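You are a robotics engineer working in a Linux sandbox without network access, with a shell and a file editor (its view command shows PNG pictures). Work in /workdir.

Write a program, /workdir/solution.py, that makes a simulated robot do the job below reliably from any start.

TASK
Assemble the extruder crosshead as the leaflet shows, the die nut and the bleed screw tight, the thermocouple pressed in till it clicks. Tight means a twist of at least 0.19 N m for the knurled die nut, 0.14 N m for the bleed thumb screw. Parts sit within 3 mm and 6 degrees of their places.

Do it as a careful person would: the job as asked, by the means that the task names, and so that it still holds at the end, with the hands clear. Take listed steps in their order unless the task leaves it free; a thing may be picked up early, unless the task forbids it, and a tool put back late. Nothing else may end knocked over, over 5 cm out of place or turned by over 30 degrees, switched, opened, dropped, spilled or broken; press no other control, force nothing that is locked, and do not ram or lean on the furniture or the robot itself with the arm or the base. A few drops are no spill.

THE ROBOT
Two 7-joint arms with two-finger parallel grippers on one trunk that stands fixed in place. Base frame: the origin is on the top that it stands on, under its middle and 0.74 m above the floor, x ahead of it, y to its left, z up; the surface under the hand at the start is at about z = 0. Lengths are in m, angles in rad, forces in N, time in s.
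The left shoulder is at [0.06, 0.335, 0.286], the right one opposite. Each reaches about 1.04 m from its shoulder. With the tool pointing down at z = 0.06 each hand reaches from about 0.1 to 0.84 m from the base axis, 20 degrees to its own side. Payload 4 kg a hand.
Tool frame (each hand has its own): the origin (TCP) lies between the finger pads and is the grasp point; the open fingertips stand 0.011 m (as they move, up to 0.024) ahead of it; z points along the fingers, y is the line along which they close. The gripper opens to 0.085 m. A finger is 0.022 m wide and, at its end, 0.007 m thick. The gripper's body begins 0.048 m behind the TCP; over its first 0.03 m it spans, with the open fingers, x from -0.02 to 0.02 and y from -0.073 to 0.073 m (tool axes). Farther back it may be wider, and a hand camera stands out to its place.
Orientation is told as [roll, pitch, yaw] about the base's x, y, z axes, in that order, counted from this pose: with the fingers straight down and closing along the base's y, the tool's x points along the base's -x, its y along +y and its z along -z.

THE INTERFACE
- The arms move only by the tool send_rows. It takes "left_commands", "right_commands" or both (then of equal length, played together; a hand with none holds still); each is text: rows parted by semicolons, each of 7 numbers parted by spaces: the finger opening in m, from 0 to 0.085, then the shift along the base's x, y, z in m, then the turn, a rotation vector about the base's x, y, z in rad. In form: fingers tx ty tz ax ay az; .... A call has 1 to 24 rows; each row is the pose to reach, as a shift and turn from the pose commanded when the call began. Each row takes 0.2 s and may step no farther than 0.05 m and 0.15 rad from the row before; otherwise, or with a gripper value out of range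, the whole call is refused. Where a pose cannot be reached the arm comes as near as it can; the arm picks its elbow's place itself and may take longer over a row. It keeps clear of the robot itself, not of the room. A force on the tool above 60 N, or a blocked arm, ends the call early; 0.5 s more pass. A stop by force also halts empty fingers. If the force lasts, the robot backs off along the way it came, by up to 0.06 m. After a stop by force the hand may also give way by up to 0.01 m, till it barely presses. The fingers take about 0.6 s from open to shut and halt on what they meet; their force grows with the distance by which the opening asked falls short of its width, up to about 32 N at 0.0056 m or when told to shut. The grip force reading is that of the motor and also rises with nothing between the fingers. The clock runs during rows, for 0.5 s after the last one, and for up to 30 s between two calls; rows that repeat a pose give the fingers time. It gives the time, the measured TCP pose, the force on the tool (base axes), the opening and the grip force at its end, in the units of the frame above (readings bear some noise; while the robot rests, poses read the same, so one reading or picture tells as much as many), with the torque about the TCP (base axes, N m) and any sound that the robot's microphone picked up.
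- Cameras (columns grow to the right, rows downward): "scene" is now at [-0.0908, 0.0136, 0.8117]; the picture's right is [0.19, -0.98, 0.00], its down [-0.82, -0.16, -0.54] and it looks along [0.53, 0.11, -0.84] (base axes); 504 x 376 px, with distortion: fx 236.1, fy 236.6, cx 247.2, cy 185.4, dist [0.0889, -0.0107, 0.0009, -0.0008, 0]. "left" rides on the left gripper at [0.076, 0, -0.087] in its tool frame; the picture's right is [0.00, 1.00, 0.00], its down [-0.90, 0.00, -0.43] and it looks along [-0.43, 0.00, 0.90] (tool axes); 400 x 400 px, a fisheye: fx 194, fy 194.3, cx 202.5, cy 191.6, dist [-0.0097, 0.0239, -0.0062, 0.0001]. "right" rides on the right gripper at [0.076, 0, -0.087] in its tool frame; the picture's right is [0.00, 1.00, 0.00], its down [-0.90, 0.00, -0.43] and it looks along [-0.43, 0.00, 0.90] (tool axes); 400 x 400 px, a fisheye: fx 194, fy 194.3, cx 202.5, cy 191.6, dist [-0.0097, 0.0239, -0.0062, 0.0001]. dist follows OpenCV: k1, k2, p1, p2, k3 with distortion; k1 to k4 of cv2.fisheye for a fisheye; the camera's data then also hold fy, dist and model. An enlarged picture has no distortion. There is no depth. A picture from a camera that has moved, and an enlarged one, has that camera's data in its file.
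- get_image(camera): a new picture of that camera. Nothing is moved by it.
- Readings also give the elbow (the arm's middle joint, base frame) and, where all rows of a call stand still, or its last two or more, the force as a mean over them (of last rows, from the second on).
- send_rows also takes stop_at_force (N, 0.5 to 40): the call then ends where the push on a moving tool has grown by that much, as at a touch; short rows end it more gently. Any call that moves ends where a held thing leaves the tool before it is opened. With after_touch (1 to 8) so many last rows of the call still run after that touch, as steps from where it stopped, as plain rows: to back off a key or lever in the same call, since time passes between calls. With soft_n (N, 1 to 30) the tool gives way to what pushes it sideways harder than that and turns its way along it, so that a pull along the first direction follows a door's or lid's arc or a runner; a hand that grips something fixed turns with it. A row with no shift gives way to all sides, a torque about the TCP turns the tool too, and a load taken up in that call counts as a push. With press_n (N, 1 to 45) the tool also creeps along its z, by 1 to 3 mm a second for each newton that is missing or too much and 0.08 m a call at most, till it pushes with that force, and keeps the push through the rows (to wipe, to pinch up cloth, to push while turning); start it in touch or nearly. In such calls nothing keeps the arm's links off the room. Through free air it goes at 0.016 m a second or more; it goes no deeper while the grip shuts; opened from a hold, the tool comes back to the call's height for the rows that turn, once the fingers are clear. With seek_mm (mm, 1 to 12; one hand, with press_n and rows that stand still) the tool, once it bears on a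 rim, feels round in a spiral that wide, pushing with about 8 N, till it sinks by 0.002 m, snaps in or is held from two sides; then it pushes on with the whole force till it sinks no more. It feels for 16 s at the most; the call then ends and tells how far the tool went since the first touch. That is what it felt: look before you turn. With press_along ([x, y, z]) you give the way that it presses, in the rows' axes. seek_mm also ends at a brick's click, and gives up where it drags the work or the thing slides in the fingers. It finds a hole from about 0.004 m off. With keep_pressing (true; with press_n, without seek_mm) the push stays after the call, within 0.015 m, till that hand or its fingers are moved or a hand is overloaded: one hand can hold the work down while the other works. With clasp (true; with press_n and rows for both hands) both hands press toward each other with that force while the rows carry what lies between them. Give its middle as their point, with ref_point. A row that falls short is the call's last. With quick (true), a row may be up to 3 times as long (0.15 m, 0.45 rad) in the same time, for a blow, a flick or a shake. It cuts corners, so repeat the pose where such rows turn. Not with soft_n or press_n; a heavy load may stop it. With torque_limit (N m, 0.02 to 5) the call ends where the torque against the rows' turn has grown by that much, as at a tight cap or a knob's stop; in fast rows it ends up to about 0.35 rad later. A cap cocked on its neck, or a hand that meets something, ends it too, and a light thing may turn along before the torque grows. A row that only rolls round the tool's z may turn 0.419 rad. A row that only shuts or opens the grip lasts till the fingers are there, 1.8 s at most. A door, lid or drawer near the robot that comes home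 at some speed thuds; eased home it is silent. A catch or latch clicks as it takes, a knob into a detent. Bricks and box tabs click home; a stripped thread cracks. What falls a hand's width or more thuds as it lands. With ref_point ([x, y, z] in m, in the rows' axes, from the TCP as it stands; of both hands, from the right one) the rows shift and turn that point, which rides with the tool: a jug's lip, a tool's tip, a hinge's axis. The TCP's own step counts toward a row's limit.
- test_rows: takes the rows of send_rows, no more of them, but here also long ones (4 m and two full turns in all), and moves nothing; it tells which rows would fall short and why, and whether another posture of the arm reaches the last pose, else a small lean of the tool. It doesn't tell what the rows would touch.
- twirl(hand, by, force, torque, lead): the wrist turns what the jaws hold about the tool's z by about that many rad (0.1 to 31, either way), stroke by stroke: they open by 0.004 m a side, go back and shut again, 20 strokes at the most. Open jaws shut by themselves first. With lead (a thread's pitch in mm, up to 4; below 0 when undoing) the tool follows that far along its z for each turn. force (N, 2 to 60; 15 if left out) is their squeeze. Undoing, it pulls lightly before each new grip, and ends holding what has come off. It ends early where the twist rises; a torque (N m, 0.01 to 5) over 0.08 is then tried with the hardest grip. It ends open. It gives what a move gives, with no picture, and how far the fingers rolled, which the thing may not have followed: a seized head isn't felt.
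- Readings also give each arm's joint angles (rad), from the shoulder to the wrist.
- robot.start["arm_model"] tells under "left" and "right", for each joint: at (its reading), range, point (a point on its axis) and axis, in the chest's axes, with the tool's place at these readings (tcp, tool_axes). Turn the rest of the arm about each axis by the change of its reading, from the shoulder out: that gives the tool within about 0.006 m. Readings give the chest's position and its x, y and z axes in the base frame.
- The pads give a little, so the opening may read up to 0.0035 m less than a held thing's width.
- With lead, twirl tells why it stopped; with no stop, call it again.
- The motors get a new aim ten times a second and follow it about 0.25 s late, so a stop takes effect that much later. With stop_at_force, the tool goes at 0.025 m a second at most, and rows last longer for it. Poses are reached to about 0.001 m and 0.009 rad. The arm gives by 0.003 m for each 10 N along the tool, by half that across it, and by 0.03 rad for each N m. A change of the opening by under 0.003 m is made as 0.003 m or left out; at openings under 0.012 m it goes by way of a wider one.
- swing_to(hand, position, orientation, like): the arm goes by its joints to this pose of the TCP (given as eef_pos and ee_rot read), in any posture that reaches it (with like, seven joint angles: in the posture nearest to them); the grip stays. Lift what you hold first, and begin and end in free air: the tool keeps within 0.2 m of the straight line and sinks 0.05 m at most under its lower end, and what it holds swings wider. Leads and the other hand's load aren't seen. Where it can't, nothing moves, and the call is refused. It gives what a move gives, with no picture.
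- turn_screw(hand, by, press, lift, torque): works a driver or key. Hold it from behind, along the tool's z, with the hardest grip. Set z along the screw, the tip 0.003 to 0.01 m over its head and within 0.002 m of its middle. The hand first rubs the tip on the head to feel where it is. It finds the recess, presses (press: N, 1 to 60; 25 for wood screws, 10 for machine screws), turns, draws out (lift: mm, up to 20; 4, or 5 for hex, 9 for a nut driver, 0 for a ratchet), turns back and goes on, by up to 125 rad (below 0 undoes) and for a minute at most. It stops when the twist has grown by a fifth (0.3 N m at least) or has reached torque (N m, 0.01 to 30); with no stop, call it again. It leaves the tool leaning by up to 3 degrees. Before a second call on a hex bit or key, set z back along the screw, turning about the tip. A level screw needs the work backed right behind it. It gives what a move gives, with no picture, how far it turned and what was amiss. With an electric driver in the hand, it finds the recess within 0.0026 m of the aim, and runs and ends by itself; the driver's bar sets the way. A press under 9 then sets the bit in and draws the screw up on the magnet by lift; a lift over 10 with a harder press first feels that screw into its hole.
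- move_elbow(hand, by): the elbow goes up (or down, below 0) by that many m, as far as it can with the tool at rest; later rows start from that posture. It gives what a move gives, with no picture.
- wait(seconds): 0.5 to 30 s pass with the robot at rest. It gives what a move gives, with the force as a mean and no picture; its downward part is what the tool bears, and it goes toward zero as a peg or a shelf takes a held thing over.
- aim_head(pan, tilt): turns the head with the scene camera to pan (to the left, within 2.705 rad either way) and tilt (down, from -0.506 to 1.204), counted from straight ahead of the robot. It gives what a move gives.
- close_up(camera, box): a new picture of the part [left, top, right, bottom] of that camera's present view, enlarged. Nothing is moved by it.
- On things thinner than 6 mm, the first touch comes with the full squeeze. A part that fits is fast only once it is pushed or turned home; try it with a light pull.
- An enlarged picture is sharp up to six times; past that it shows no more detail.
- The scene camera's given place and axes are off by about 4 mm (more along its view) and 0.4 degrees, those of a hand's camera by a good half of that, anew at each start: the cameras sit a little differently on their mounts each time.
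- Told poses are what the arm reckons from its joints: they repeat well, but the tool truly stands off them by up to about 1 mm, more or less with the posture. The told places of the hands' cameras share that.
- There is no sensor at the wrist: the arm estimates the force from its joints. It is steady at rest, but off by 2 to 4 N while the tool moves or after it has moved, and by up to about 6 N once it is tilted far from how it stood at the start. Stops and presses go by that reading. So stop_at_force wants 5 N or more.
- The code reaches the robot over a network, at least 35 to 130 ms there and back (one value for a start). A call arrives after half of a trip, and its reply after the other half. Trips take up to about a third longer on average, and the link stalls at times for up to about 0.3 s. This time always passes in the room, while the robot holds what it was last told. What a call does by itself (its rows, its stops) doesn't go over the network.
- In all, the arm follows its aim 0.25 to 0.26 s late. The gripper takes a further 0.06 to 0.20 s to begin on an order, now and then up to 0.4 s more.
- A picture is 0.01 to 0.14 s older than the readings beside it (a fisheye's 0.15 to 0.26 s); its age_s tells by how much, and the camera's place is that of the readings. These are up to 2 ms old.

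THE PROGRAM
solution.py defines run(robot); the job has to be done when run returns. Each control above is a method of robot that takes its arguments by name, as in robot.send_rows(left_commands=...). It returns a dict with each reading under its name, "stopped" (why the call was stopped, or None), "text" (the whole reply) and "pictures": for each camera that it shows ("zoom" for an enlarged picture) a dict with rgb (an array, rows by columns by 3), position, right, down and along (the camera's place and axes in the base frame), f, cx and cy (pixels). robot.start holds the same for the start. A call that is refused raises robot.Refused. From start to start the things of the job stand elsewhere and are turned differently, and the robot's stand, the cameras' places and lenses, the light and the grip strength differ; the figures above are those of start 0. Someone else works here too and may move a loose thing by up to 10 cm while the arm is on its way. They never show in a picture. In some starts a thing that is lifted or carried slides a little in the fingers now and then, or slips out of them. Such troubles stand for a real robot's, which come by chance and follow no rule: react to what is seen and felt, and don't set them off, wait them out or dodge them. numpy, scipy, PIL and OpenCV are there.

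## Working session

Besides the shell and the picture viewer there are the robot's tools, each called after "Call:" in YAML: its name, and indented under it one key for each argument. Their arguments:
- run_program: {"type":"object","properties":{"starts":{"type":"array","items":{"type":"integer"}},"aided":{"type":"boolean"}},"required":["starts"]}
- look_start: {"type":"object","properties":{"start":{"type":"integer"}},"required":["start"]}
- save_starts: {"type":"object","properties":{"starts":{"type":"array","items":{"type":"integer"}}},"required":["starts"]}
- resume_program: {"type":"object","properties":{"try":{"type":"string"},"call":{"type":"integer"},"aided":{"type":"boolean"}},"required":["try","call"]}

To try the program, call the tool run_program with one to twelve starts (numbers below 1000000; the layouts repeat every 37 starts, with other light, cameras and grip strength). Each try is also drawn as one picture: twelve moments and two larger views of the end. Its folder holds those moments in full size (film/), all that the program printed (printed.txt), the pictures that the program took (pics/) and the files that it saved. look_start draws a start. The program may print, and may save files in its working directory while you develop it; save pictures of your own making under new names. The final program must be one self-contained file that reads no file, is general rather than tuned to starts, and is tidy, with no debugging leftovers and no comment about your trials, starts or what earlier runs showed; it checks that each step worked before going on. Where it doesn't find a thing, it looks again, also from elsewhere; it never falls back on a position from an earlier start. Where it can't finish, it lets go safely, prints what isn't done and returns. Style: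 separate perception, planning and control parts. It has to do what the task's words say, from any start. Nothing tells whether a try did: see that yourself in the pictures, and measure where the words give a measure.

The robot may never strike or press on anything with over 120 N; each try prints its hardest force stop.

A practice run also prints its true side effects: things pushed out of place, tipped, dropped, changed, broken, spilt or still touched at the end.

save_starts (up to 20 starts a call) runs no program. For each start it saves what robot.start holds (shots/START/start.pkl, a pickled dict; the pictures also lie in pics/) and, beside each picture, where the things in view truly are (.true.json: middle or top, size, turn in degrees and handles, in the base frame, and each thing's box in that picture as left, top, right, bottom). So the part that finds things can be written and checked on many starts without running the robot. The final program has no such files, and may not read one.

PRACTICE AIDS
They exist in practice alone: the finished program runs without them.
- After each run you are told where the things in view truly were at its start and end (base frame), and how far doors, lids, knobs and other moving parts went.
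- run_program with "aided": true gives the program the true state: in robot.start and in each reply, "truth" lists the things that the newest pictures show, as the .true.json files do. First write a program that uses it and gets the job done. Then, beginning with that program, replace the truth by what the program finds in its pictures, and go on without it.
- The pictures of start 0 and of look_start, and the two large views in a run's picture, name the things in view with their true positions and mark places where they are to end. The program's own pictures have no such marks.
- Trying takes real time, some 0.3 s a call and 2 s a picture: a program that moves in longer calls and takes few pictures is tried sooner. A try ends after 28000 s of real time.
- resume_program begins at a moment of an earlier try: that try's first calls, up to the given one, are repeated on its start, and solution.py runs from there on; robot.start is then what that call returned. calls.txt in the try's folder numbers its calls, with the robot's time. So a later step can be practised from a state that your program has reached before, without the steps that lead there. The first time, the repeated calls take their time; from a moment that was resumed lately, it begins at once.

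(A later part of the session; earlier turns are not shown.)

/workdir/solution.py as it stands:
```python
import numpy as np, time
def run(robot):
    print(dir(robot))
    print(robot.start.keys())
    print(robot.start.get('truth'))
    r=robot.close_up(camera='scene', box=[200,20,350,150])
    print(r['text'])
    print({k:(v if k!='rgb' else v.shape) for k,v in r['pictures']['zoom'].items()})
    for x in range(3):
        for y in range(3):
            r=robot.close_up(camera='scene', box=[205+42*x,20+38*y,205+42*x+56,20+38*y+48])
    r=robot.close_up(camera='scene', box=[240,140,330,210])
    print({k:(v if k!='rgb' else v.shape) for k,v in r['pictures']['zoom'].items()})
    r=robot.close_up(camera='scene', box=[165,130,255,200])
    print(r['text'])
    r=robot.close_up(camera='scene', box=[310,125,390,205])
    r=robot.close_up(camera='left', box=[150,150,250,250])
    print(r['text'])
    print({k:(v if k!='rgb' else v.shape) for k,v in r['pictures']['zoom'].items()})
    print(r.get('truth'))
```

```bash
cd /workdir && ls -R runs/003_start5 && head -c 1500 runs/003_start5/printed.txt; cat runs/003_start5/calls.txt
```

```text
runs/003_start5:
calls.txt
film
film.png
pics
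printed.txt
solution.py

runs/003_start5/film:
00_0s.png
01_0s.png
02_0s.png
03_0s.png
04_0s.png
05_0s.png
06_1s.png
07_1s.png
08_1s.png
09_1s.png
10_1s.png
11_1s.png

runs/003_start5/pics:
000_left.json
000_left.png
000_right.json
000_right.png
000_scene.json
000_scene.png
001_zoom.json
001_zoom.png
002_zoom.json
002_zoom.png
003_zoom.json
003_zoom.png
004_zoom.json
004_zoom.png
005_zoom.json
005_zoom.png
006_zoom.json
006_zoom.png
007_zoom.json
007_zoom.png
008_zoom.json
008_zoom.png
009_zoom.json
009_zoom.png
010_zoom.json
010_zoom.png
011_zoom.json
011_zoom.png
012_zoom.json
012_zoom.png
013_zoom.json
013_zoom.png
014_zoom.json
014_zoom.png
['Refused', '__class__', '__delattr__', '__dict__', '__dir__', '__doc__', '__eq__', '__firstlineno__', '__format__', '__ge__', '__getattr__', '__getattribute__', '__getstate__', '__gt__', '__hash__', '__init__', '__init_subclass__', '__le__', '__lt__', '__module__', '__ne__', '__new__', '__reduce__', '__reduce_ex__', '__repr__', '__setattr__', '__sizeof__', '__static_attributes__', '__str__', '__subclasshook__', '__weakref__', '_answer', '_n', 'start']
dict_keys(['stopped', 'text', 'time_s', 'left_eef_pos', 'left_ee_rot', 'left_wrist_force', 'left_moment', 'left_width', 'left_grip_force', 'left_joint angles', 'left_elbow', 'right_eef_pos', 'right_ee_rot', 'right_wrist_force', 'right_moment', 'right_width', 'right_grip_force', 'right_joint angles', 'right_elbow', 'chest position', 'chest axes', 'head pan, tilt', 'truth', 'pictures', 'arm_model'])
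[{'name': 'cartridge heater', 'centre': [0.135, 0.073, 0.033], 'size': [0.017, 0.017, 0.066], 'yaw': -20.0, 'tilt': 0, 'foot_top_z': [0.0, 0.066]}, {'name': 'cartridge heater', 'centre': [0.365, 0.204, 0.033], 'size': [0.017, 0.017, 0.066], 'yaw': 65.0, 'tilt': 0, 'foot_top_z': [0.0, 0.066]}, {'name': 'cartridge heater', 'centre': [0.085, 0.15, 0.033], 'size': [0.017, 0.017, 0.066], 'yaw': -135.0, 'tilt': 0, 'foot_top_z': [0.0, 0.066]}, {'name': 'cartridge heater', 'centre': [0.065, 0.105, 0.033], 'size': [0.017, 0.017, 0.066], 'yaw': 33.0, 'tilt': 0, 'foot_top_z': [0.0, 0.066]}, {'name': 'screen slide', 'centre': [0.386, 0.005, 0.0321 0.1 s close_up
2 0.2 s close_up
3 0.3 s close_up
4 0.4 s close_up
5 0.5 s close_up
6 0.6 s close_up
7 0.6 s close_up
8 0.7 s close_up
9 0.8 s close_up
10 0.9 s close_up
11 1.0 s close_up
12 1.1 s close_up
13 1.2 s close_up
14 1.3 s close_up
```

```bash
cd /workdir && python3 -c "
import cv2,numpy as np
ims=[cv2.imread(f'runs/003_start5/pics/{i:03d}_zoom.png') for i in range(1,15)]
print([i.shape for i in ims])
cv2.imwrite('pics/m1.png',np.vstack([np.hstack([ims[1+x*3+y] for x in range(3)]) for y in range(3)]))
cv2.imwrite('pics/m2.png',np.vstack([np.hstack([ims[0],ims[10]]),np.hstack([ims[11],ims[12]])]))
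"
```

```text
[(376, 504, 3), (376, 504, 3), (376, 504, 3), (376, 504, 3), (376, 504, 3), (376, 504, 3), (376, 504, 3), (376, 504, 3), (376, 504, 3), (376, 504, 3), (376, 504, 3), (376, 504, 3), (376, 504, 3), (400, 400, 3)]
```

View /workdir/pics/m1.png

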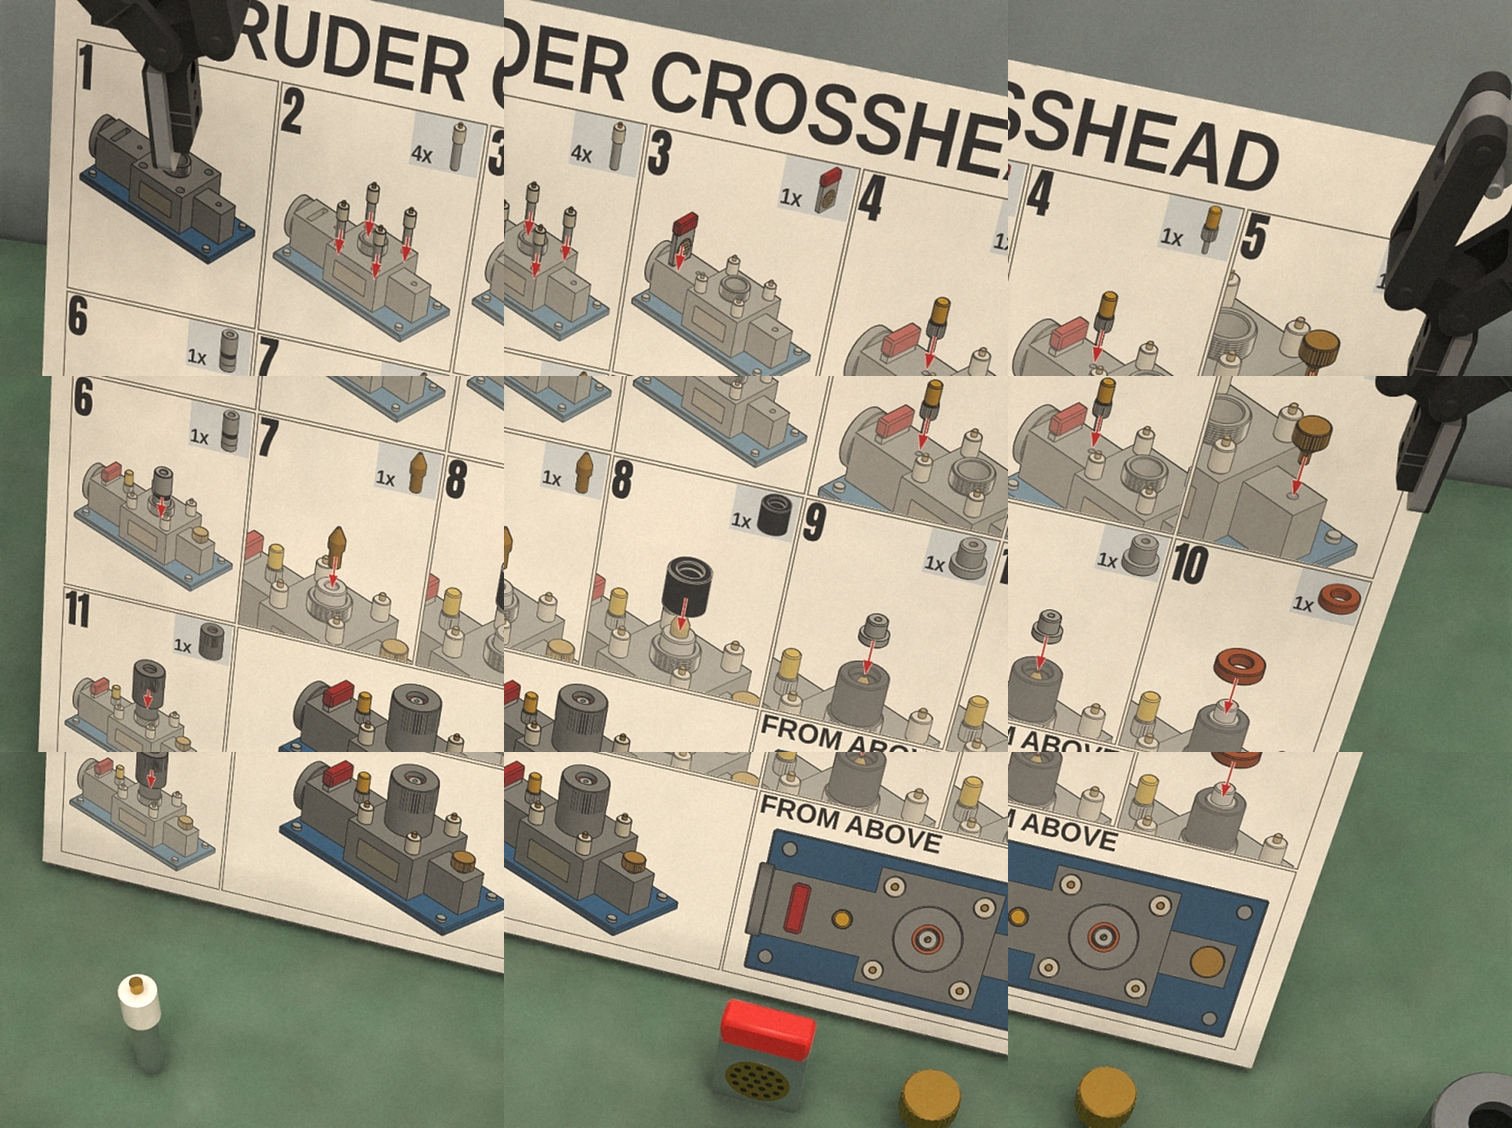

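View /workdir/pics/m2.png

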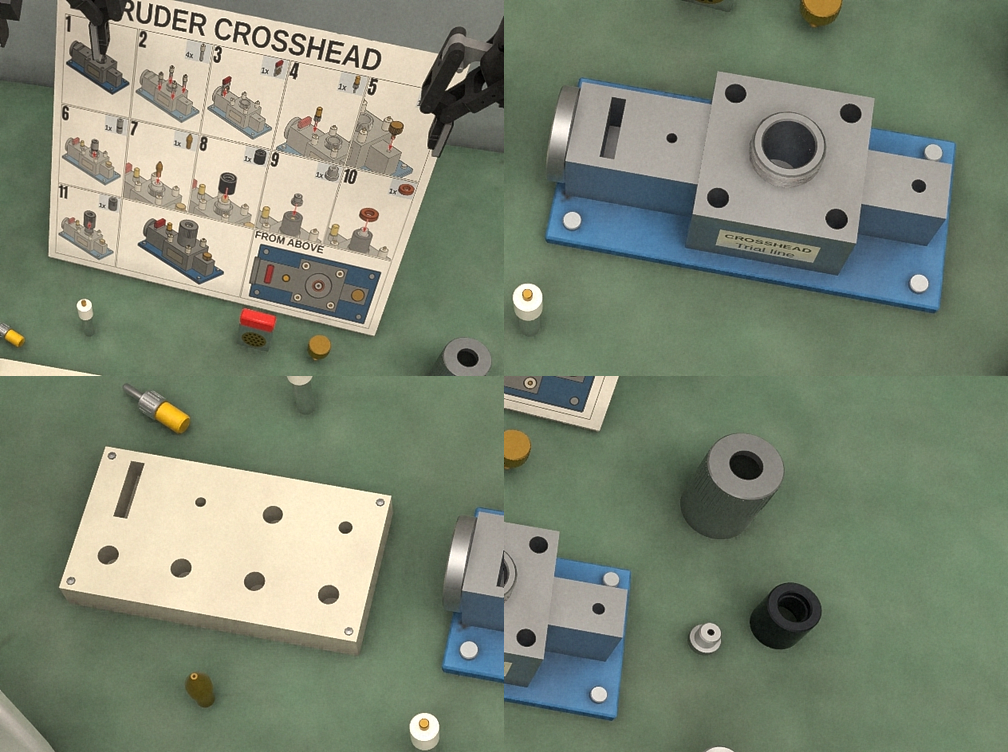

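View /workdir/runs/003_start5/film.png

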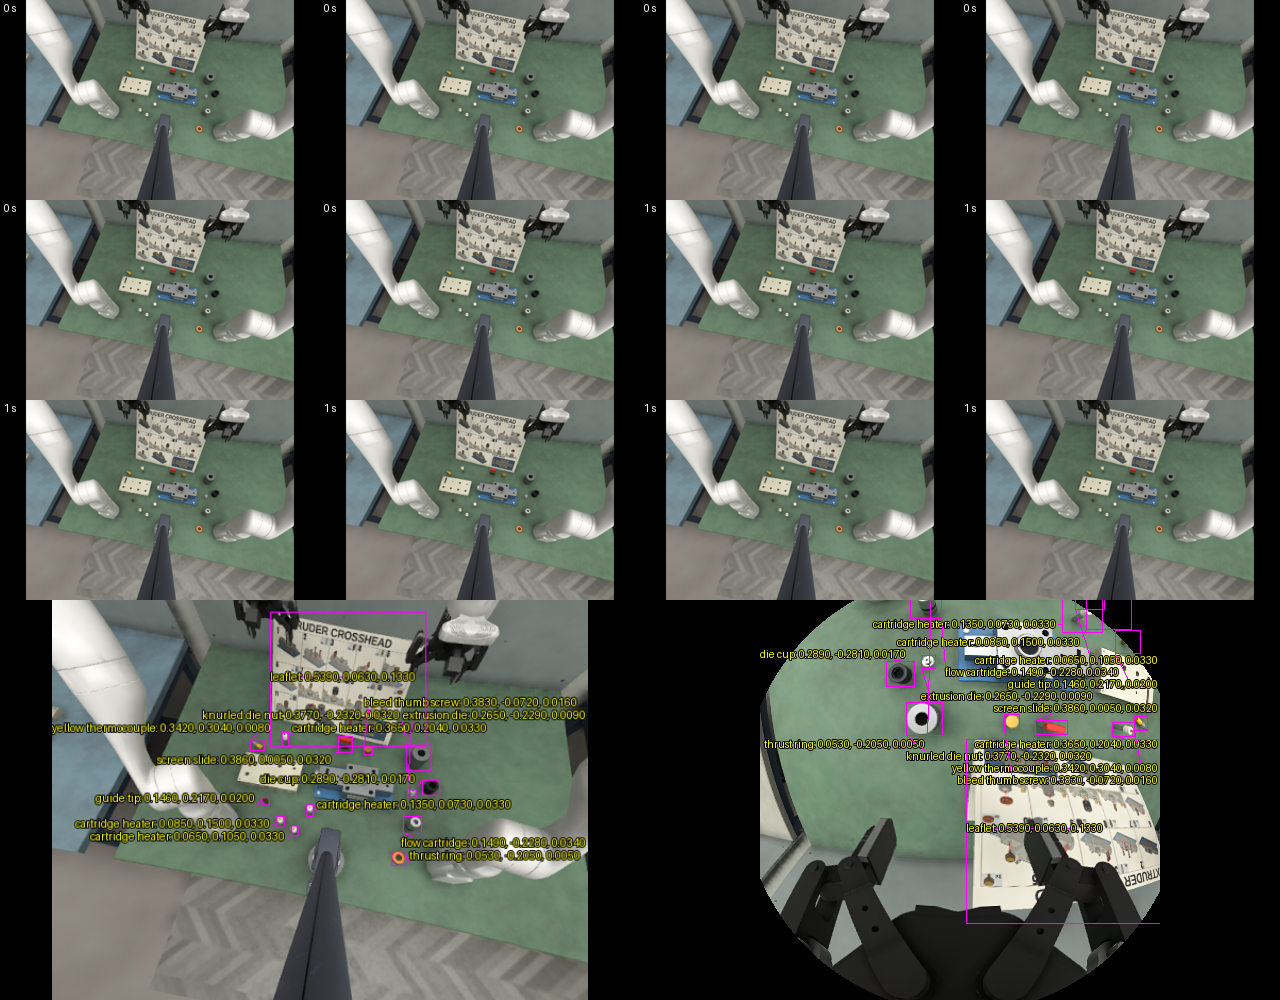

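```bash
mkdir -p /workdir/dev && cd /workdir && cat > dev/lib0.py <<'EOF'
import numpy as np, time, cv2, pickle, json
from scipy.spatial.transform import Rotation as Rot
R0=np.diag([-1.,1,-1])
def Rof(rpy): return Rot.from_euler('xyz',rpy).as_matrix()@R0
def rpyof(R): return Rot.from_matrix(R@R0.T).as_euler('xyz')
def unit(v): v=np.array(v,float); return v/np.linalg.norm(v)
def rot(axis,a): return Rot.from_rotvec(unit(axis)*a).as_matrix()
CAMP=np.array([0.076,0,-0.087]); CAMA=unit([-0.4321,0,0.9018])
def look_pose(target,dist,az,el):
    """tool pose whose camera looks at target, looking toward azimuth az, el below horizontal"""
    d=np.array([np.cos(el)*np.cos(az),np.cos(el)*np.sin(az),-np.sin(el)])
    y=np.array([-np.sin(az),np.cos(az),0])
    Rc=np.c_[y,np.cross(d,y),d]
    Tc=np.c_[[0,1,0],np.cross(CAMA,[0,1,0]),CAMA]
    R=Rc@Tc.T
    return np.array(target)-d*dist-R@CAMP,R
def project(p,X):
    X=np.atleast_2d(X)-p['position']
    c=np.c_[X@p['right'],X@p['down'],X@p['along']]
    if p.get('model')=='fisheye':
        r=np.hypot(c[:,0],c[:,1]); th=np.arctan2(r,c[:,2]); k=p['dist']
        td=th*(1+k[0]*th**2+k[1]*th**4+k[2]*th**6+k[3]*th**8)
        x=c[:,:2]*(td/np.maximum(r,1e-9))[:,None]
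    else:
        x=c[:,:2]/c[:,2:]
        if p.get('model')=='radial':
            k=p['dist']; r2=(x**2).sum(1); u,v=x.T
            g=1+k[0]*r2+k[1]*r2**2+k[4]*r2**3
            x=np.c_[u*g+2*k[2]*u*v+k[3]*(r2+2*u*u),v*g+k[2]*(r2+2*v*v)+2*k[3]*u*v]
    return x*[p['f'],p.get('fy',p['f'])]+[p['cx'],p['cy']]
class B:
    def __init__(s,robot):
        s.r=robot; s.last=dict(robot.start); s.g={h:s.last[h+'_width'] for h in('left','right')}
        s.g={h:min(v,0.085) for h,v in s.g.items()}
        s.pics=dict(robot.start['pictures'])
        s.cmd={h:s.pose(h) for h in s.g}
    def call(s,name,**k):
        t=time.time(); r=getattr(s.r,name)(**k)
        s.last.update(r); s.pics.update(r.get('pictures') or {})
        print('>',name,{a:b for a,b in k.items() if 'commands' not in a},'wall %.2f'%(time.time()-t),'t',r.get('time_s'),'pics',list(r.get('pictures') or {}),r.get('stopped'))
        return r
    def pose(s,h): return np.array(s.last[h+'_eef_pos']),Rof(s.last[h+'_ee_rot'])
    def swing(s,h,p,R,**k):
        r=s.call('swing_to',hand=h,position=[float(x) for x in p],orientation=[float(x) for x in rpyof(R)],**k); s.cmd[h]=(np.array(p),R); return r
    def move(s,h,p,R=None,g=None,step=0.045,hold=0,**k):
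        p0,Ra=s.cmd[h]; R=Ra if R is None else R; g=s.g[h] if g is None else g; s.g[h]=g
        d=np.array(p)-p0; w=Rot.from_matrix(R@Ra.T).as_rotvec()
        n=max(1,int(np.ceil(max(np.linalg.norm(d)/step,np.linalg.norm(w)/0.14))))
        fr=list(np.arange(1,n+1)/n)+[1]*hold; f0=0
        while fr:
            c,fr=fr[:24],fr[24:]
            rows='; '.join(' '.join('%.5f'%x for x in [g,*(d*(f-f0)),*(w*(f-f0))]) for f in c); f0=c[-1]
            r=s.call('send_rows',**{h+'_commands':rows},**k)
            if r['stopped']: s.cmd[h]=s.pose(h); return r
        s.cmd[h]=(np.array(p),R)
        return r
    def zoom(s,cam,X,size,fresh=True):
        p=s.call('get_image',camera=cam)['pictures'][cam] if fresh else s.pics[cam]
        u=project(p,X)[0]; d=np.linalg.norm(np.array(X)-p['position']); hw=max(size/d*p['f']/2,10)
        H,W=p['rgb'].shape[:2]
        box=[int(max(0,u[0]-hw)),int(max(0,u[1]-hw)),int(min(W,u[0]+hw)),int(min(H,u[1]+hw))]
        return s.call('close_up',camera=cam,box=box)['pictures']['zoom']
def truth(r,name): return [t for t in r['truth'] if name in t['name']]
EOF
cat > dev/e1.py <<'EOF'
def run(robot):
    b=B(robot); T=robot.start
    p,R=b.pose('left')
    r=b.move('left',p+[-0.05,0.05,0.0]); print(r['text'])
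    # leaflet
    p,R=look_pose([0.52,0.063,0.12],0.30,np.radians(-5),np.radians(40))
    print(p)
    r=b.swing('left',p,R); print(r['text'])
    b.call('get_image',camera='left')
    for x in range(4):
        for y in range(3):
            b.call('close_up',camera='left',box=[60+70*x,100+65*y,60+70*x+80,100+65*y+80])
    r=b.call('test_rows',left_commands='0.085 0 0 0.1 0 0 0; 0.085 -0.3 0 0.1 0 0 0; 0.085 0.9 0 0.1 0 0 0'); print(r)
EOF
cat dev/lib0.py dev/e1.py > solution.py
```

```text
(no output)
```

Call:
run_program:
  starts: [5]
  aided: true

```text
start 5: the program ran to its end; ended at 6 s after 16 calls; force stops 0; side effects: none; picture: runs/004_start5/film.png
truly, at the start (base frame, m): cartridge heater middle [0.135, 0.073, 0.033], turned -20.0 degrees; cartridge heater middle [0.365, 0.204, 0.033], turned 65.0 degrees; cartridge heater middle [0.085, 0.15, 0.033], turned -135.0 degrees; cartridge heater middle [0.065, 0.105, 0.033], turned 33.0 degrees; screen slide middle [0.386, 0.005, 0.032], turned -6.0 degrees; flow cartridge middle [0.149, -0.228, 0.034], turned -97.0 degrees; guide tip middle [0.146, 0.217, 0.02], turned -40.0 degrees; die cup middle [0.289, -0.281, 0.017], turned -91.0 degrees; extrusion die middle [0.265, -0.229, 0.009], turned 153.0 degrees; thrust ring middle [0.053, -0.205, 0.005], turned -162.0 degrees; knurled die nut middle [0.377, -0.232, 0.032], turned -89.0 degrees; yellow thermocouple middle [0.342, 0.304, 0.008], turned -114.0 degrees; bleed thumb screw middle [0.383, -0.072, 0.016], turned 92.0 degrees; leaflet middle [0.539, 0.063, 0.133], turned -95.0 degrees
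truly, at the end (base frame, m): cartridge heater middle [0.135, 0.073, 0.033], turned -20.0 degrees; cartridge heater middle [0.365, 0.204, 0.033], turned 65.0 degrees; cartridge heater middle [0.085, 0.15, 0.033], turned -135.0 degrees; cartridge heater middle [0.065, 0.105, 0.033], turned 33.0 degrees; screen slide middle [0.386, 0.005, 0.032], turned -6.0 degrees; flow cartridge middle [0.149, -0.228, 0.034], turned -97.0 degrees; guide tip middle [0.146, 0.217, 0.02], turned -40.0 degrees; die cup middle [0.289, -0.281, 0.017], turned -91.0 degrees; extrusion die middle [0.265, -0.229, 0.009], turned 153.0 degrees; thrust ring middle [0.053, -0.205, 0.005], turned -162.0 degrees; knurled die nut middle [0.377, -0.232, 0.032], turned -89.0 degrees; yellow thermocouple middle [0.342, 0.304, 0.008], turned -114.0 degrees; bleed thumb screw middle [0.383, -0.072, 0.016], turned 92.0 degrees; leaflet middle [0.539, 0.063, 0.133], turned -95.0 degrees
0]} wall 1.00 t None pics ['zoom'] None
> test_rows {} wall 1.79 t None pics [] None
{'stopped': None, 'text': 'left hand would fall short: row 3 (row 3: joint 4 at its end (1 is at the shoulder); short by 0.515 m and 0.0 rad; no clear posture reaches the last pose from here)', 'left hand would fall short': 'row 3 (row 3: joint 4 at its end (1 is at the shoulder); short by 0.515 m and 0.0 rad; no clear posture reaches the last pose from here)', 'truth': [{'name': 'cartridge heater', 'centre': [0.135, 0.073, 0.033], 'size': [0.017, 0.017, 0.066], 'yaw': -20.0, 'tilt': 0, 'foot_top_z': [0.0, 0.066]}, {'name': 'cartridge heater', 'centre': [0.365, 0.204, 0.033], 'size': [0.017, 0.017, 0.066], 'yaw': 65.0, 'tilt': 0, 'foot_top_z': [0.0, 0.066]}, {'name': 'cartridge heater', 'centre': [0.085, 0.15, 0.033], 'size': [0.017, 0.017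, 0.066], 'yaw': -135.0, 'tilt': 0, 'foot_top_z': [0.0, 0.066]}, {'name': 'cartridge heater', 'centre': [0.065, 0.105, 0.033], 'size': [0.017, 0.017, 0.066], 'yaw': 33.0, 'tilt': 0, 'foot_top_z': [0.0, 0.066]}, {'name': 'screen slide', 'centre': [0.386, 0.005, 0.032], 'size': [0.014, 0.04, 0.063], 'yaw': -6.0, 'tilt': 0, 'foot_top_z': [0.0, 0.063]}, {'name': 'flow cartridge', 'centre': [0.149, -0.228, 0.034], 'size': [0.03, 0.03, 0.068], 'yaw': -97.0, 'tilt': 0, 'foot_top_z': [0.0, 0.068]}, {'name': 'guide tip', 'centre': [0.146, 0.217, 0.02], 'size': [0.016, 0.016, 0.04], 'yaw': -40.0, 'tilt': 0, 'foot_top_z': [0.0, 0.041]}, {'name': 'die cup', 'centre': [0.289, -0.281, 0.017], 'size': [0.038, 0.038, 0.034], 'yaw': -91.0, 'tilt': 0, 'foot_top_z': [0.0, 0.034]}, {'name': 'extrusion die', 'centre': [0.265, -0.229, 0.009], 'size': [0.022, 0.022, 0.018], 'yaw': 153.0, 'tilt': 0, 'foot_top_z': [0.0, 0.018]}, {'name': 'thrust ring', 'centre': [0.053, -0.205, 0.005], 'size': [0.036, 0.036, 0.009], 'yaw': -162.0, 'tilt': 0, 'foot_top_z': [0.0, 0.009]}, {'name': 'knurled die nut', 'centre': [0.377, -0.232, 0.032], 'size': [0.054, 0.054, 0.063], 'yaw': -89.0, 'tilt': 0, 'foot_top_z': [0.0, 0.063]}, {'name': 'yellow thermocouple', 'centre': [0.342, 0.304, 0.008], 'size': [0.016, 0.016, 0.052], 'yaw': -114.0, 'tilt': 93, 'foot_top_z': [-0.001, 0.018]}, {'name': 'bleed thumb screw', 'centre': [0.383, -0.072, 0.016], 'size': [0.026, 0.026, 0.031], 'yaw': 92.0, 'tilt': 0, 'foot_top_z': [0.0, 0.031]}, {'name': 'leaflet', 'centre': [0.539, 0.063, 0.133], 'size': [0.42, 0.193, 0.265], 'yaw': -95.0, 'tilt': 0, 'foot_top_z': [0.0, 0.265]}], 'pictures': {}}
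```

```bash
cd /workdir; ls runs; cat runs/$(ls runs | tail -1)/printed.txt
```

```text
003_start5
004_start5
> send_rows {} wall 1.61 t 1.5 pics [] None
time_s: 1.5
left_eef_pos: [0.4382, 0.2893, 0.299]
left_ee_rot: [0.0, -0.002, 0.0]
left_wrist_force: [0.2, -0.2, 1.3]
left_moment: [0.05, 0.14, -0.01]
left_width: 0.0851
left_grip_force: 0.1
left_joint angles: [-0.798, 0.513, -1.382, 1.648, 0.511, 1.41, 2.494]
left_elbow: [0.1929, 0.4808, 0.655]
right_eef_pos: [0.4286, -0.1652, 0.3014]
right_ee_rot: [0.002, 0.002, 0.0]
right_wrist_force: [0.0, -0.2, 0.0]
right_moment: [0.03, 0.02, 0.03]
right_width: 0.0851
right_grip_force: 0.0
right_joint angles: [-0.154, 0.333, -0.78, 1.578, 0.237, 1.33, 2.484]
right_elbow: [0.1911, -0.3579, 0.6848]
left joints allow a turn about the tool's z of: [1.222, -6.109]
chest position: [-0.0, 0.0, 0.2859]
chest axes: [[1.0, 0.0, 0.0], [0.0, 1.0, 0.0], [0.0, 0.0, 1.0]]
head pan, tilt: [0.194, 1.201]
[0.3958118  0.07386506 0.26499991]
> swing_to {'hand': 'left', 'position': [0.3958118023244084, 0.07386505944033077, 0.26499991177233745], 'orientation': [0.0, -0.4258334304730138, -0.08726646259971646]} wall 3.26 t 4.3 pics [] None
time_s: 4.3
left_eef_pos: [0.3955, 0.0738, 0.265]
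left_ee_rot: [0.0, -0.426, -0.087]
left_wrist_force: [0.6, -0.4, 0.4]
left_moment: [0.12, 0.12, -0.35]
left_width: 0.0851
left_grip_force: 0.0
left_joint angles: [-0.065, 0.278, -1.127, 1.951, 0.756, 0.937, 1.791]
left_elbow: [0.169, 0.3462, 0.6921]
right_eef_pos: [0.4286, -0.1654, 0.3014]
right_ee_rot: [0.002, 0.002, 0.0]
right_wrist_force: [-0.2, -0.1, 0.0]
right_moment: [0.01, -0.01, 0.03]
right_width: 0.0851
right_grip_force: 0.0
right_joint angles: [-0.154, 0.333, -0.78, 1.578, 0.237, 1.33, 2.484]
right_elbow: [0.1911, -0.3579, 0.6848]
chest position: [-0.0, 0.0, 0.2859]
chest axes: [[1.0, 0.0, 0.0], [0.0, 1.0, 0.0], [0.0, 0.0, 1.0]]
head pan, tilt: [0.194, 1.201]
> get_image {'camera': 'left'} wall 1.47 t None pics ['left'] None
> close_up {'camera': 'left', 'box': [60, 100, 140, 180]} wall 0.94 t None pics ['zoom'] None
> close_up {'camera': 'left', 'box': [60, 165, 140, 245]} wall 0.88 t None pics ['zoom'] None
> close_up {'camera': 'left', 'box': [60, 230, 140, 310]} wall 0.93 t None pics ['zoom'] None
> close_up {'camera': 'left', 'box': [130, 100, 210, 180]} wall 0.93 t None pics ['zoom'] None
> close_up {'camera': 'left', 'box': [130, 165, 210, 245]} wall 1.01 t None pics ['zoom'] None
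> close_up {'camera': 'left', 'box': [130, 230, 210, 310]} wall 0.84 t None pics ['zoom'] None
> close_up {'camera': 'left', 'box': [200, 100, 280, 180]} wall 0.91 t None pics ['zoom'] None
> close_up {'camera': 'left', 'box': [200, 165, 280, 245]} wall 1.25 t None pics ['zoom'] None
> close_up {'camera': 'left', 'box': [200, 230, 280, 310]} wall 0.73 t None pics ['zoom'] None
> close_up {'camera': 'left', 'box': [270, 100, 350, 180]} wall 0.77 t None pics ['zoom'] None
> close_up {'camera': 'left', 'box': [270, 165, 350, 245]} wall 0.81 t None pics ['zoom'] None
> close_up {'camera': 'left', 'box': [270, 230, 350, 310]} wall 1.00 t None pics ['zoom'] None
> test_rows {} wall 1.79 t None pics [] None
{'stopped': None, 'text': 'left hand would fall short: row 3 (row 3: joint 4 at its end (1 is at the shoulder); short by 0.515 m and 0.0 rad; no clear posture reaches the last pose from here)', 'left hand would fall short': 'row 3 (row 3: joint 4 at its end (1 is at the shoulder); short by 0.515 m and 0.0 rad; no clear posture reaches the last pose from here)', 'truth': [{'name': 'cartridge heater', 'centre': [0.135, 0.073, 0.033], 'size': [0.017, 0.017, 0.066], 'yaw': -20.0, 'tilt': 0, 'foot_top_z': [0.0, 0.066]}, {'name': 'cartridge heater', 'centre': [0.365, 0.204, 0.033], 'size': [0.017, 0.017, 0.066], 'yaw': 65.0, 'tilt': 0, 'foot_top_z': [0.0, 0.066]}, {'name': 'cartridge heater', 'centre': [0.085, 0.15, 0.033], 'size': [0.017, 0.017, 0.066], 'yaw': -135.0, 'tilt': 0, 'foot_top_z': [0.0, 0.066]}, {'name': 'cartridge heater', 'centre': [0.065, 0.105, 0.033], 'size': [0.017, 0.017, 0.066], 'yaw': 33.0, 'tilt': 0, 'foot_top_z': [0.0, 0.066]}, {'name': 'screen slide', 'centre': [0.386, 0.005, 0.032], 'size': [0.014, 0.04, 0.063], 'yaw': -6.0, 'tilt': 0, 'foot_top_z': [0.0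, 0.063]}, {'name': 'flow cartridge', 'centre': [0.149, -0.228, 0.034], 'size': [0.03, 0.03, 0.068], 'yaw': -97.0, 'tilt': 0, 'foot_top_z': [0.0, 0.068]}, {'name': 'guide tip', 'centre': [0.146, 0.217, 0.02], 'size': [0.016, 0.016, 0.04], 'yaw': -40.0, 'tilt': 0, 'foot_top_z': [0.0, 0.041]}, {'name': 'die cup', 'centre': [0.289, -0.281, 0.017], 'size': [0.038, 0.038, 0.034], 'yaw': -91.0, 'tilt': 0, 'foot_top_z': [0.0, 0.034]}, {'name': 'extrusion die', 'centre': [0.265, -0.229, 0.009], 'size': [0.022, 0.022, 0.018], 'yaw': 153.0, 'tilt': 0, 'foot_top_z': [0.0, 0.018]}, {'name': 'thrust ring', 'centre': [0.053, -0.205, 0.005], 'size': [0.036, 0.036, 0.009], 'yaw': -162.0, 'tilt': 0, 'foot_top_z': [0.0, 0.009]}, {'name': 'knurled die nut', 'centre': [0.377, -0.232, 0.032], 'size': [0.054, 0.054, 0.063], 'yaw': -89.0, 'tilt': 0, 'foot_top_z': [0.0, 0.063]}, {'name': 'yellow thermocouple', 'centre': [0.342, 0.304, 0.008], 'size': [0.016, 0.016, 0.052], 'yaw': -114.0, 'tilt': 93, 'foot_top_z': [-0.001, 0.018]}, {'name': 'bleed thumb screw', 'centre': [0.383, -0.072, 0.016], 'size': [0.026, 0.026, 0.031], 'yaw': 92.0, 'tilt': 0, 'foot_top_z': [0.0, 0.031]}, {'name': 'leaflet', 'centre': [0.539, 0.063, 0.133], 'size': [0.42, 0.193, 0.265], 'yaw': -95.0, 'tilt': 0, 'foot_top_z': [0.0, 0.265]}], 'pictures': {}}
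```

```bash
cd /workdir && cat > dev/mont.py <<'EOF'
import sys,cv2,numpy as np,glob
def mont(ims,cols,out,scale=1.0,labels=None):
    H=max(i.shape[0] for i in ims); W=max(i.shape[1] for i in ims)
    rows=(len(ims)+cols-1)//cols
    M=np.zeros((rows*H,cols*W,3),np.uint8)
    for k,i in enumerate(ims):
        i=i.copy()
        if labels: cv2.putText(i,str(labels[k]),(3,14),0,0.5,(0,255,255),1)
        M[k//cols*H:k//cols*H+i.shape[0],k%cols*W:k%cols*W+i.shape[1]]=i
    if scale!=1: M=cv2.resize(M,None,fx=scale,fy=scale,interpolation=cv2.INTER_AREA if scale<1 else cv2.INTER_CUBIC)
    cv2.imwrite(out,M)
if __name__=='__main__':
    run=sys.argv[1]; cols=int(sys.argv[2]); scale=float(sys.argv[3]); sel=sys.argv[4:]
    d=sorted(glob.glob(f'/workdir/runs/{run}*'))[-1]
    fs=sorted(glob.glob(d+'/pics/*.png'))
    if sel and sel[0]=='zoom': fs=[f for f in fs if 'zoom' in f]; sel=sel[1:]
    if sel:
        ids=[]
        for s in sel:
            a=s.split('-'); ids+=list(range(int(a[0]),int(a[-1])+1))
        fs=[f for i in ids for f in fs if int(f.split('/')[-1].split('_')[0])==i]
    mont([cv2.imread(f) for f in fs],cols,'/workdir/pics/m.png',scale,[f.split('/')[-1][:-4] for f in fs]); print(len(fs))
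EOF
python3 -c "
import sys; sys.path.insert(0,'dev')
from mont import *
fs=sorted(glob.glob('runs/004_start5/pics/*zoom.png'))
ims=[cv2.imread(f)[::-1,::-1] for f in fs][::-1]
mont([ims[x*3+y] for y in range(3) for x in range(4)],4,'pics/m.png')
"
```

```text
(no output)
```

View /workdir/pics/m.png

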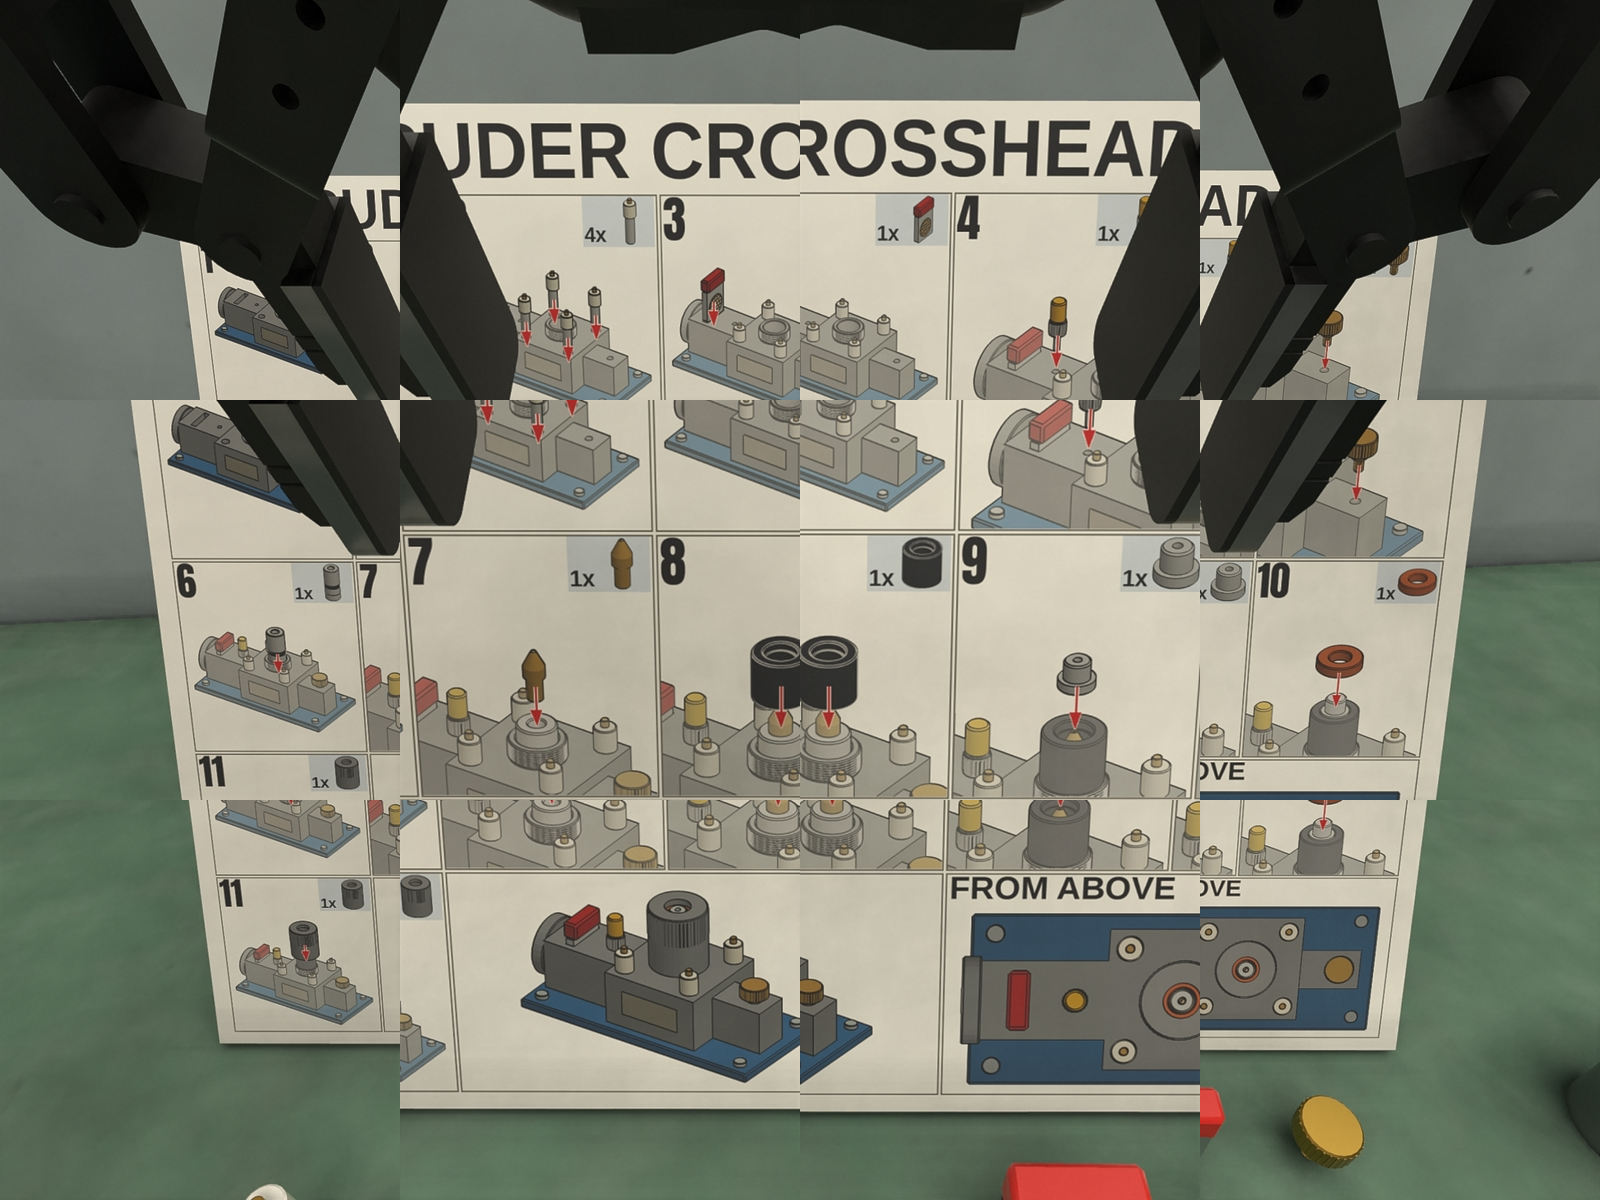

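```bash
cd /workdir && python3 - <<'EOF'
s=open('dev/lib0.py').read()
s=s.replace("class B:","LOG=open('log.txt','w')\ndef log(*a): print(*a,file=LOG,flush=True)\nclass B:").replace("print('>',name","s.n+=1; log(s.n,'>',name").replace("s.r=robot;","s.r=robot; s.n=0;")
s=s.replace("r.get('stopped'))","r.get('stopped'),*[(k,r[k]) for k in r if any(w in k for w in ('force','width','sound','eef_pos')) and (k.startswith(kk) or 'sound' in k)])").replace("        s.last.update(r);","        kk=k.get('hand') or ('left' if 'left_commands' in k else 'right')\n        s.last.update(r);")
open('dev/lib0.py','w').write(s)
EOF
cat > dev/e2.py <<'EOF'
def down(yaw): return Rof([0,0,yaw])
def run(robot):
    b=B(robot); T=robot.start
    def show(h,t,gz,yaw,op):
        o='left' if h=='right' else 'right'; sg=1 if o=='left' else -1
        c=np.array(t['centre']); R=down(yaw)
        b.swing(h,[c[0],c[1],0.16],R)
        b.move(h,[c[0],c[1],0.12],g=op)
        b.zoom(h,c,0.075)
        b.move(h,[c[0],c[1],gz],step=0.03)
        b.move(h,[c[0],c[1],gz],g=0.0,hold=3)
        b.move(h,[c[0],c[1],0.16])
        S=np.array([0.30,-0.03*sg,0.32]); Cc=S+[0,0,c[2]-gz]
        b.swing(h,S,down(np.radians(0)))
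        b.zoom(h,Cc,0.08)
        b.swing(o,*look_pose(Cc,0.19,-sg*np.pi/2,np.radians(-40)))
        b.zoom(o,Cc,0.085)
        b.move(h,S,down(np.radians(90*sg)))
        b.swing(o,*look_pose(Cc,0.19,-sg*np.pi/2,np.radians(0)))
        b.zoom(o,Cc,0.085)
        b.swing(h,[c[0],c[1],0.16],R)
        b.move(h,[c[0],c[1],gz+0.0005],step=0.03)
        b.move(h,[c[0],c[1],gz+0.0005],g=op,hold=2)
        b.move(h,[c[0],c[1],0.16])
    b.swing('left',[0.3,0.3,0.3],down(0))
    for name,gz,yaw,op in [('nut',0.055,0,0.08),('cup',0.027,0.0,0.06),('extrusion',0.016,1.3,0.04),('flow',0.061,0,0.05),('slide',0.06,np.radians(84),0.04),('screw',0.027,0,0.05)]:
        show('right',truth(T,name)[0],gz,yaw,op)
    b.swing('left',[0.3,0.3,0.3],down(0))
    b.swing('right',[0.3,-0.3,0.3],down(0))
    show('left',truth(T,'heater')[1],0.058,0,0.04)
    show('left',truth(T,'thermo')[0],0.02,np.radians(66),0.04)
    show('left',truth(T,'tip')[0],0.032,np.radians(-60),0.04)
EOF
cat dev/lib0.py dev/e2.py > solution.py
```

```text
(no output)
```

Call:
run_program:
  starts: [5]

```text
start 5: the program crashed; ended at 3 s after 1 calls; force stops 0; side effects: none; picture: runs/005_start5/film.png
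truly, at the start (base frame, m): cartridge heater middle [0.135, 0.073, 0.033], turned -20.0 degrees; cartridge heater middle [0.365, 0.204, 0.033], turned 65.0 degrees; cartridge heater middle [0.085, 0.15, 0.033], turned -135.0 degrees; cartridge heater middle [0.065, 0.105, 0.033], turned 33.0 degrees; screen slide middle [0.386, 0.005, 0.032], turned -6.0 degrees; flow cartridge middle [0.149, -0.228, 0.034], turned -97.0 degrees; guide tip middle [0.146, 0.217, 0.02], turned -40.0 degrees; die cup middle [0.289, -0.281, 0.017], turned -91.0 degrees; extrusion die middle [0.265, -0.229, 0.009], turned 153.0 degrees; thrust ring middle [0.053, -0.205, 0.005], turned -162.0 degrees; knurled die nut middle [0.377, -0.232, 0.032], turned -89.0 degrees; yellow thermocouple middle [0.342, 0.304, 0.008], turned -114.0 degrees; bleed thumb screw middle [0.383, -0.072, 0.016], turned 92.0 degrees; leaflet middle [0.539, 0.063, 0.133], turned -95.0 degrees
truly, at the end (base frame, m): cartridge heater middle [0.135, 0.073, 0.033], turned -20.0 degrees; cartridge heater middle [0.365, 0.204, 0.033], turned 65.0 degrees; cartridge heater middle [0.085, 0.15, 0.033], turned -135.0 degrees; cartridge heater middle [0.065, 0.105, 0.033], turned 33.0 degrees; screen slide middle [0.386, 0.005, 0.032], turned -6.0 degrees; flow cartridge middle [0.149, -0.228, 0.034], turned -97.0 degrees; guide tip middle [0.146, 0.217, 0.02], turned -40.0 degrees; die cup middle [0.289, -0.281, 0.017], turned -91.0 degrees; extrusion die middle [0.265, -0.229, 0.009], turned 153.0 degrees; thrust ring middle [0.053, -0.205, 0.005], turned -162.0 degrees; knurled die nut middle [0.377, -0.232, 0.032], turned -89.0 degrees; yellow thermocouple middle [0.342, 0.304, 0.008], turned -114.0 degrees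; bleed thumb screw middle [0.383, -0.072, 0.016], turned 92.0 degrees; leaflet middle [0.539, 0.063, 0.133], turned -95.0 degrees
Traceback (most recent call last):
  File "solution.py", line 93, in run
    show('right',truth(T,name)[0],gz,yaw,op)
                 ~~~~~^^^^^^^^
  File "solution.py", line 66, in truth
    def truth(r,name): return [t for t in r['truth'] if name in t['name']]
                                          ~^^^^^^^^^
KeyError: 'truth'
```

Call:
run_program:
  starts: [5]
  aided: true

```text
start 5: the program crashed; ended at 13 s after 12 calls; force stops 0; side effects: xh nut is still touched; picture: runs/006_start5/film.png
truly, at the start (base frame, m): cartridge heater middle [0.135, 0.073, 0.033], turned -20.0 degrees; cartridge heater middle [0.365, 0.204, 0.033], turned 65.0 degrees; cartridge heater middle [0.085, 0.15, 0.033], turned -135.0 degrees; cartridge heater middle [0.065, 0.105, 0.033], turned 33.0 degrees; screen slide middle [0.386, 0.005, 0.032], turned -6.0 degrees; flow cartridge middle [0.149, -0.228, 0.034], turned -97.0 degrees; guide tip middle [0.146, 0.217, 0.02], turned -40.0 degrees; die cup middle [0.289, -0.281, 0.017], turned -91.0 degrees; extrusion die middle [0.265, -0.229, 0.009], turned 153.0 degrees; thrust ring middle [0.053, -0.205, 0.005], turned -162.0 degrees; knurled die nut middle [0.377, -0.232, 0.032], turned -89.0 degrees; yellow thermocouple middle [0.342, 0.304, 0.008], turned -114.0 degrees; bleed thumb screw middle [0.383, -0.072, 0.016], turned 92.0 degrees; leaflet middle [0.539, 0.063, 0.133], turned -95.0 degrees
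truly, at the end (base frame, m): cartridge heater middle [0.135, 0.073, 0.033], turned -20.0 degrees; cartridge heater middle [0.365, 0.204, 0.033], turned 65.0 degrees; cartridge heater middle [0.085, 0.15, 0.033], turned -135.0 degrees; cartridge heater middle [0.065, 0.105, 0.033], turned 33.0 degrees; screen slide middle [0.386, 0.005, 0.032], turned -6.0 degrees; flow cartridge middle [0.149, -0.228, 0.034], turned -97.0 degrees; guide tip middle [0.146, 0.217, 0.02], turned -40.0 degrees; die cup middle [0.289, -0.281, 0.017], turned -91.0 degrees; extrusion die middle [0.265, -0.229, 0.009], turned 153.0 degrees; thrust ring middle [0.053, -0.205, 0.005], turned -162.0 degrees; knurled die nut middle [0.3, -0.03, 0.297], turned -89.0 degrees; yellow thermocouple middle [0.342, 0.304, 0.008], turned -114.0 degrees; bleed thumb screw middle [0.383, -0.072, 0.016], turned 92.0 degrees; leaflet middle [0.539, 0.063, 0.133], turned -95.0 degrees
Traceback (most recent call last):
  File "solution.py", line 93, in run
    show('right',truth(T,name)[0],gz,yaw,op)
    ~~~~^^^^^^^^^^^^^^^^^^^^^^^^^^^^^^^^^^^^
  File "solution.py", line 82, in show
    b.swing(o,*look_pose(Cc,0.19,-sg*np.pi/2,np.radians(-40)))
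    ~~~~~~~^^^^^^^^^^^^^^^^^^^^^^^^^^^^^^^^^^^^^^^^^^^^^^^^^^^
  File "solution.py", line 47, in swing
    r=s.call('swing_to',hand=h,position=[float(x) for x in p],orientation=[float(x) for x in rpyof(R)],**k); s.cmd[h]=(np.array(p),R); return r
  File "solution.py", line 40, in call
    t=time.time(); r=getattr(s.r,name)(**k)
                     ~~~~~~~~~~~~~~~~~^^^^^
Refused: it found no way there; nothing moved
```

```bash
cd /workdir; d=runs/$(ls runs | tail -1); ls $d; grep -E "Refused|stop|force" $d/log.txt | grep -vE "None \(" | head; grep -E "send_rows" $d/log.txt | awk 'NR%7==3' | cut -c1-260; python3 dev/mont.py 006 6 0.8 zoom
```

```text
calls.txt
film
film.png
log.txt
pics
printed.txt
solution.py
7 > send_rows {} wall 3.18 t 9.5 pics [] None ('right_eef_pos', [0.3765, -0.2316, 0.055]) ('right_wrist_force', [-0.2, 0.2, 1.0]) ('right_mean force', [-0.26, 1.08, 0.79]) ('right_width', 0.0539) ('right_grip_force', 31.7)
2
```

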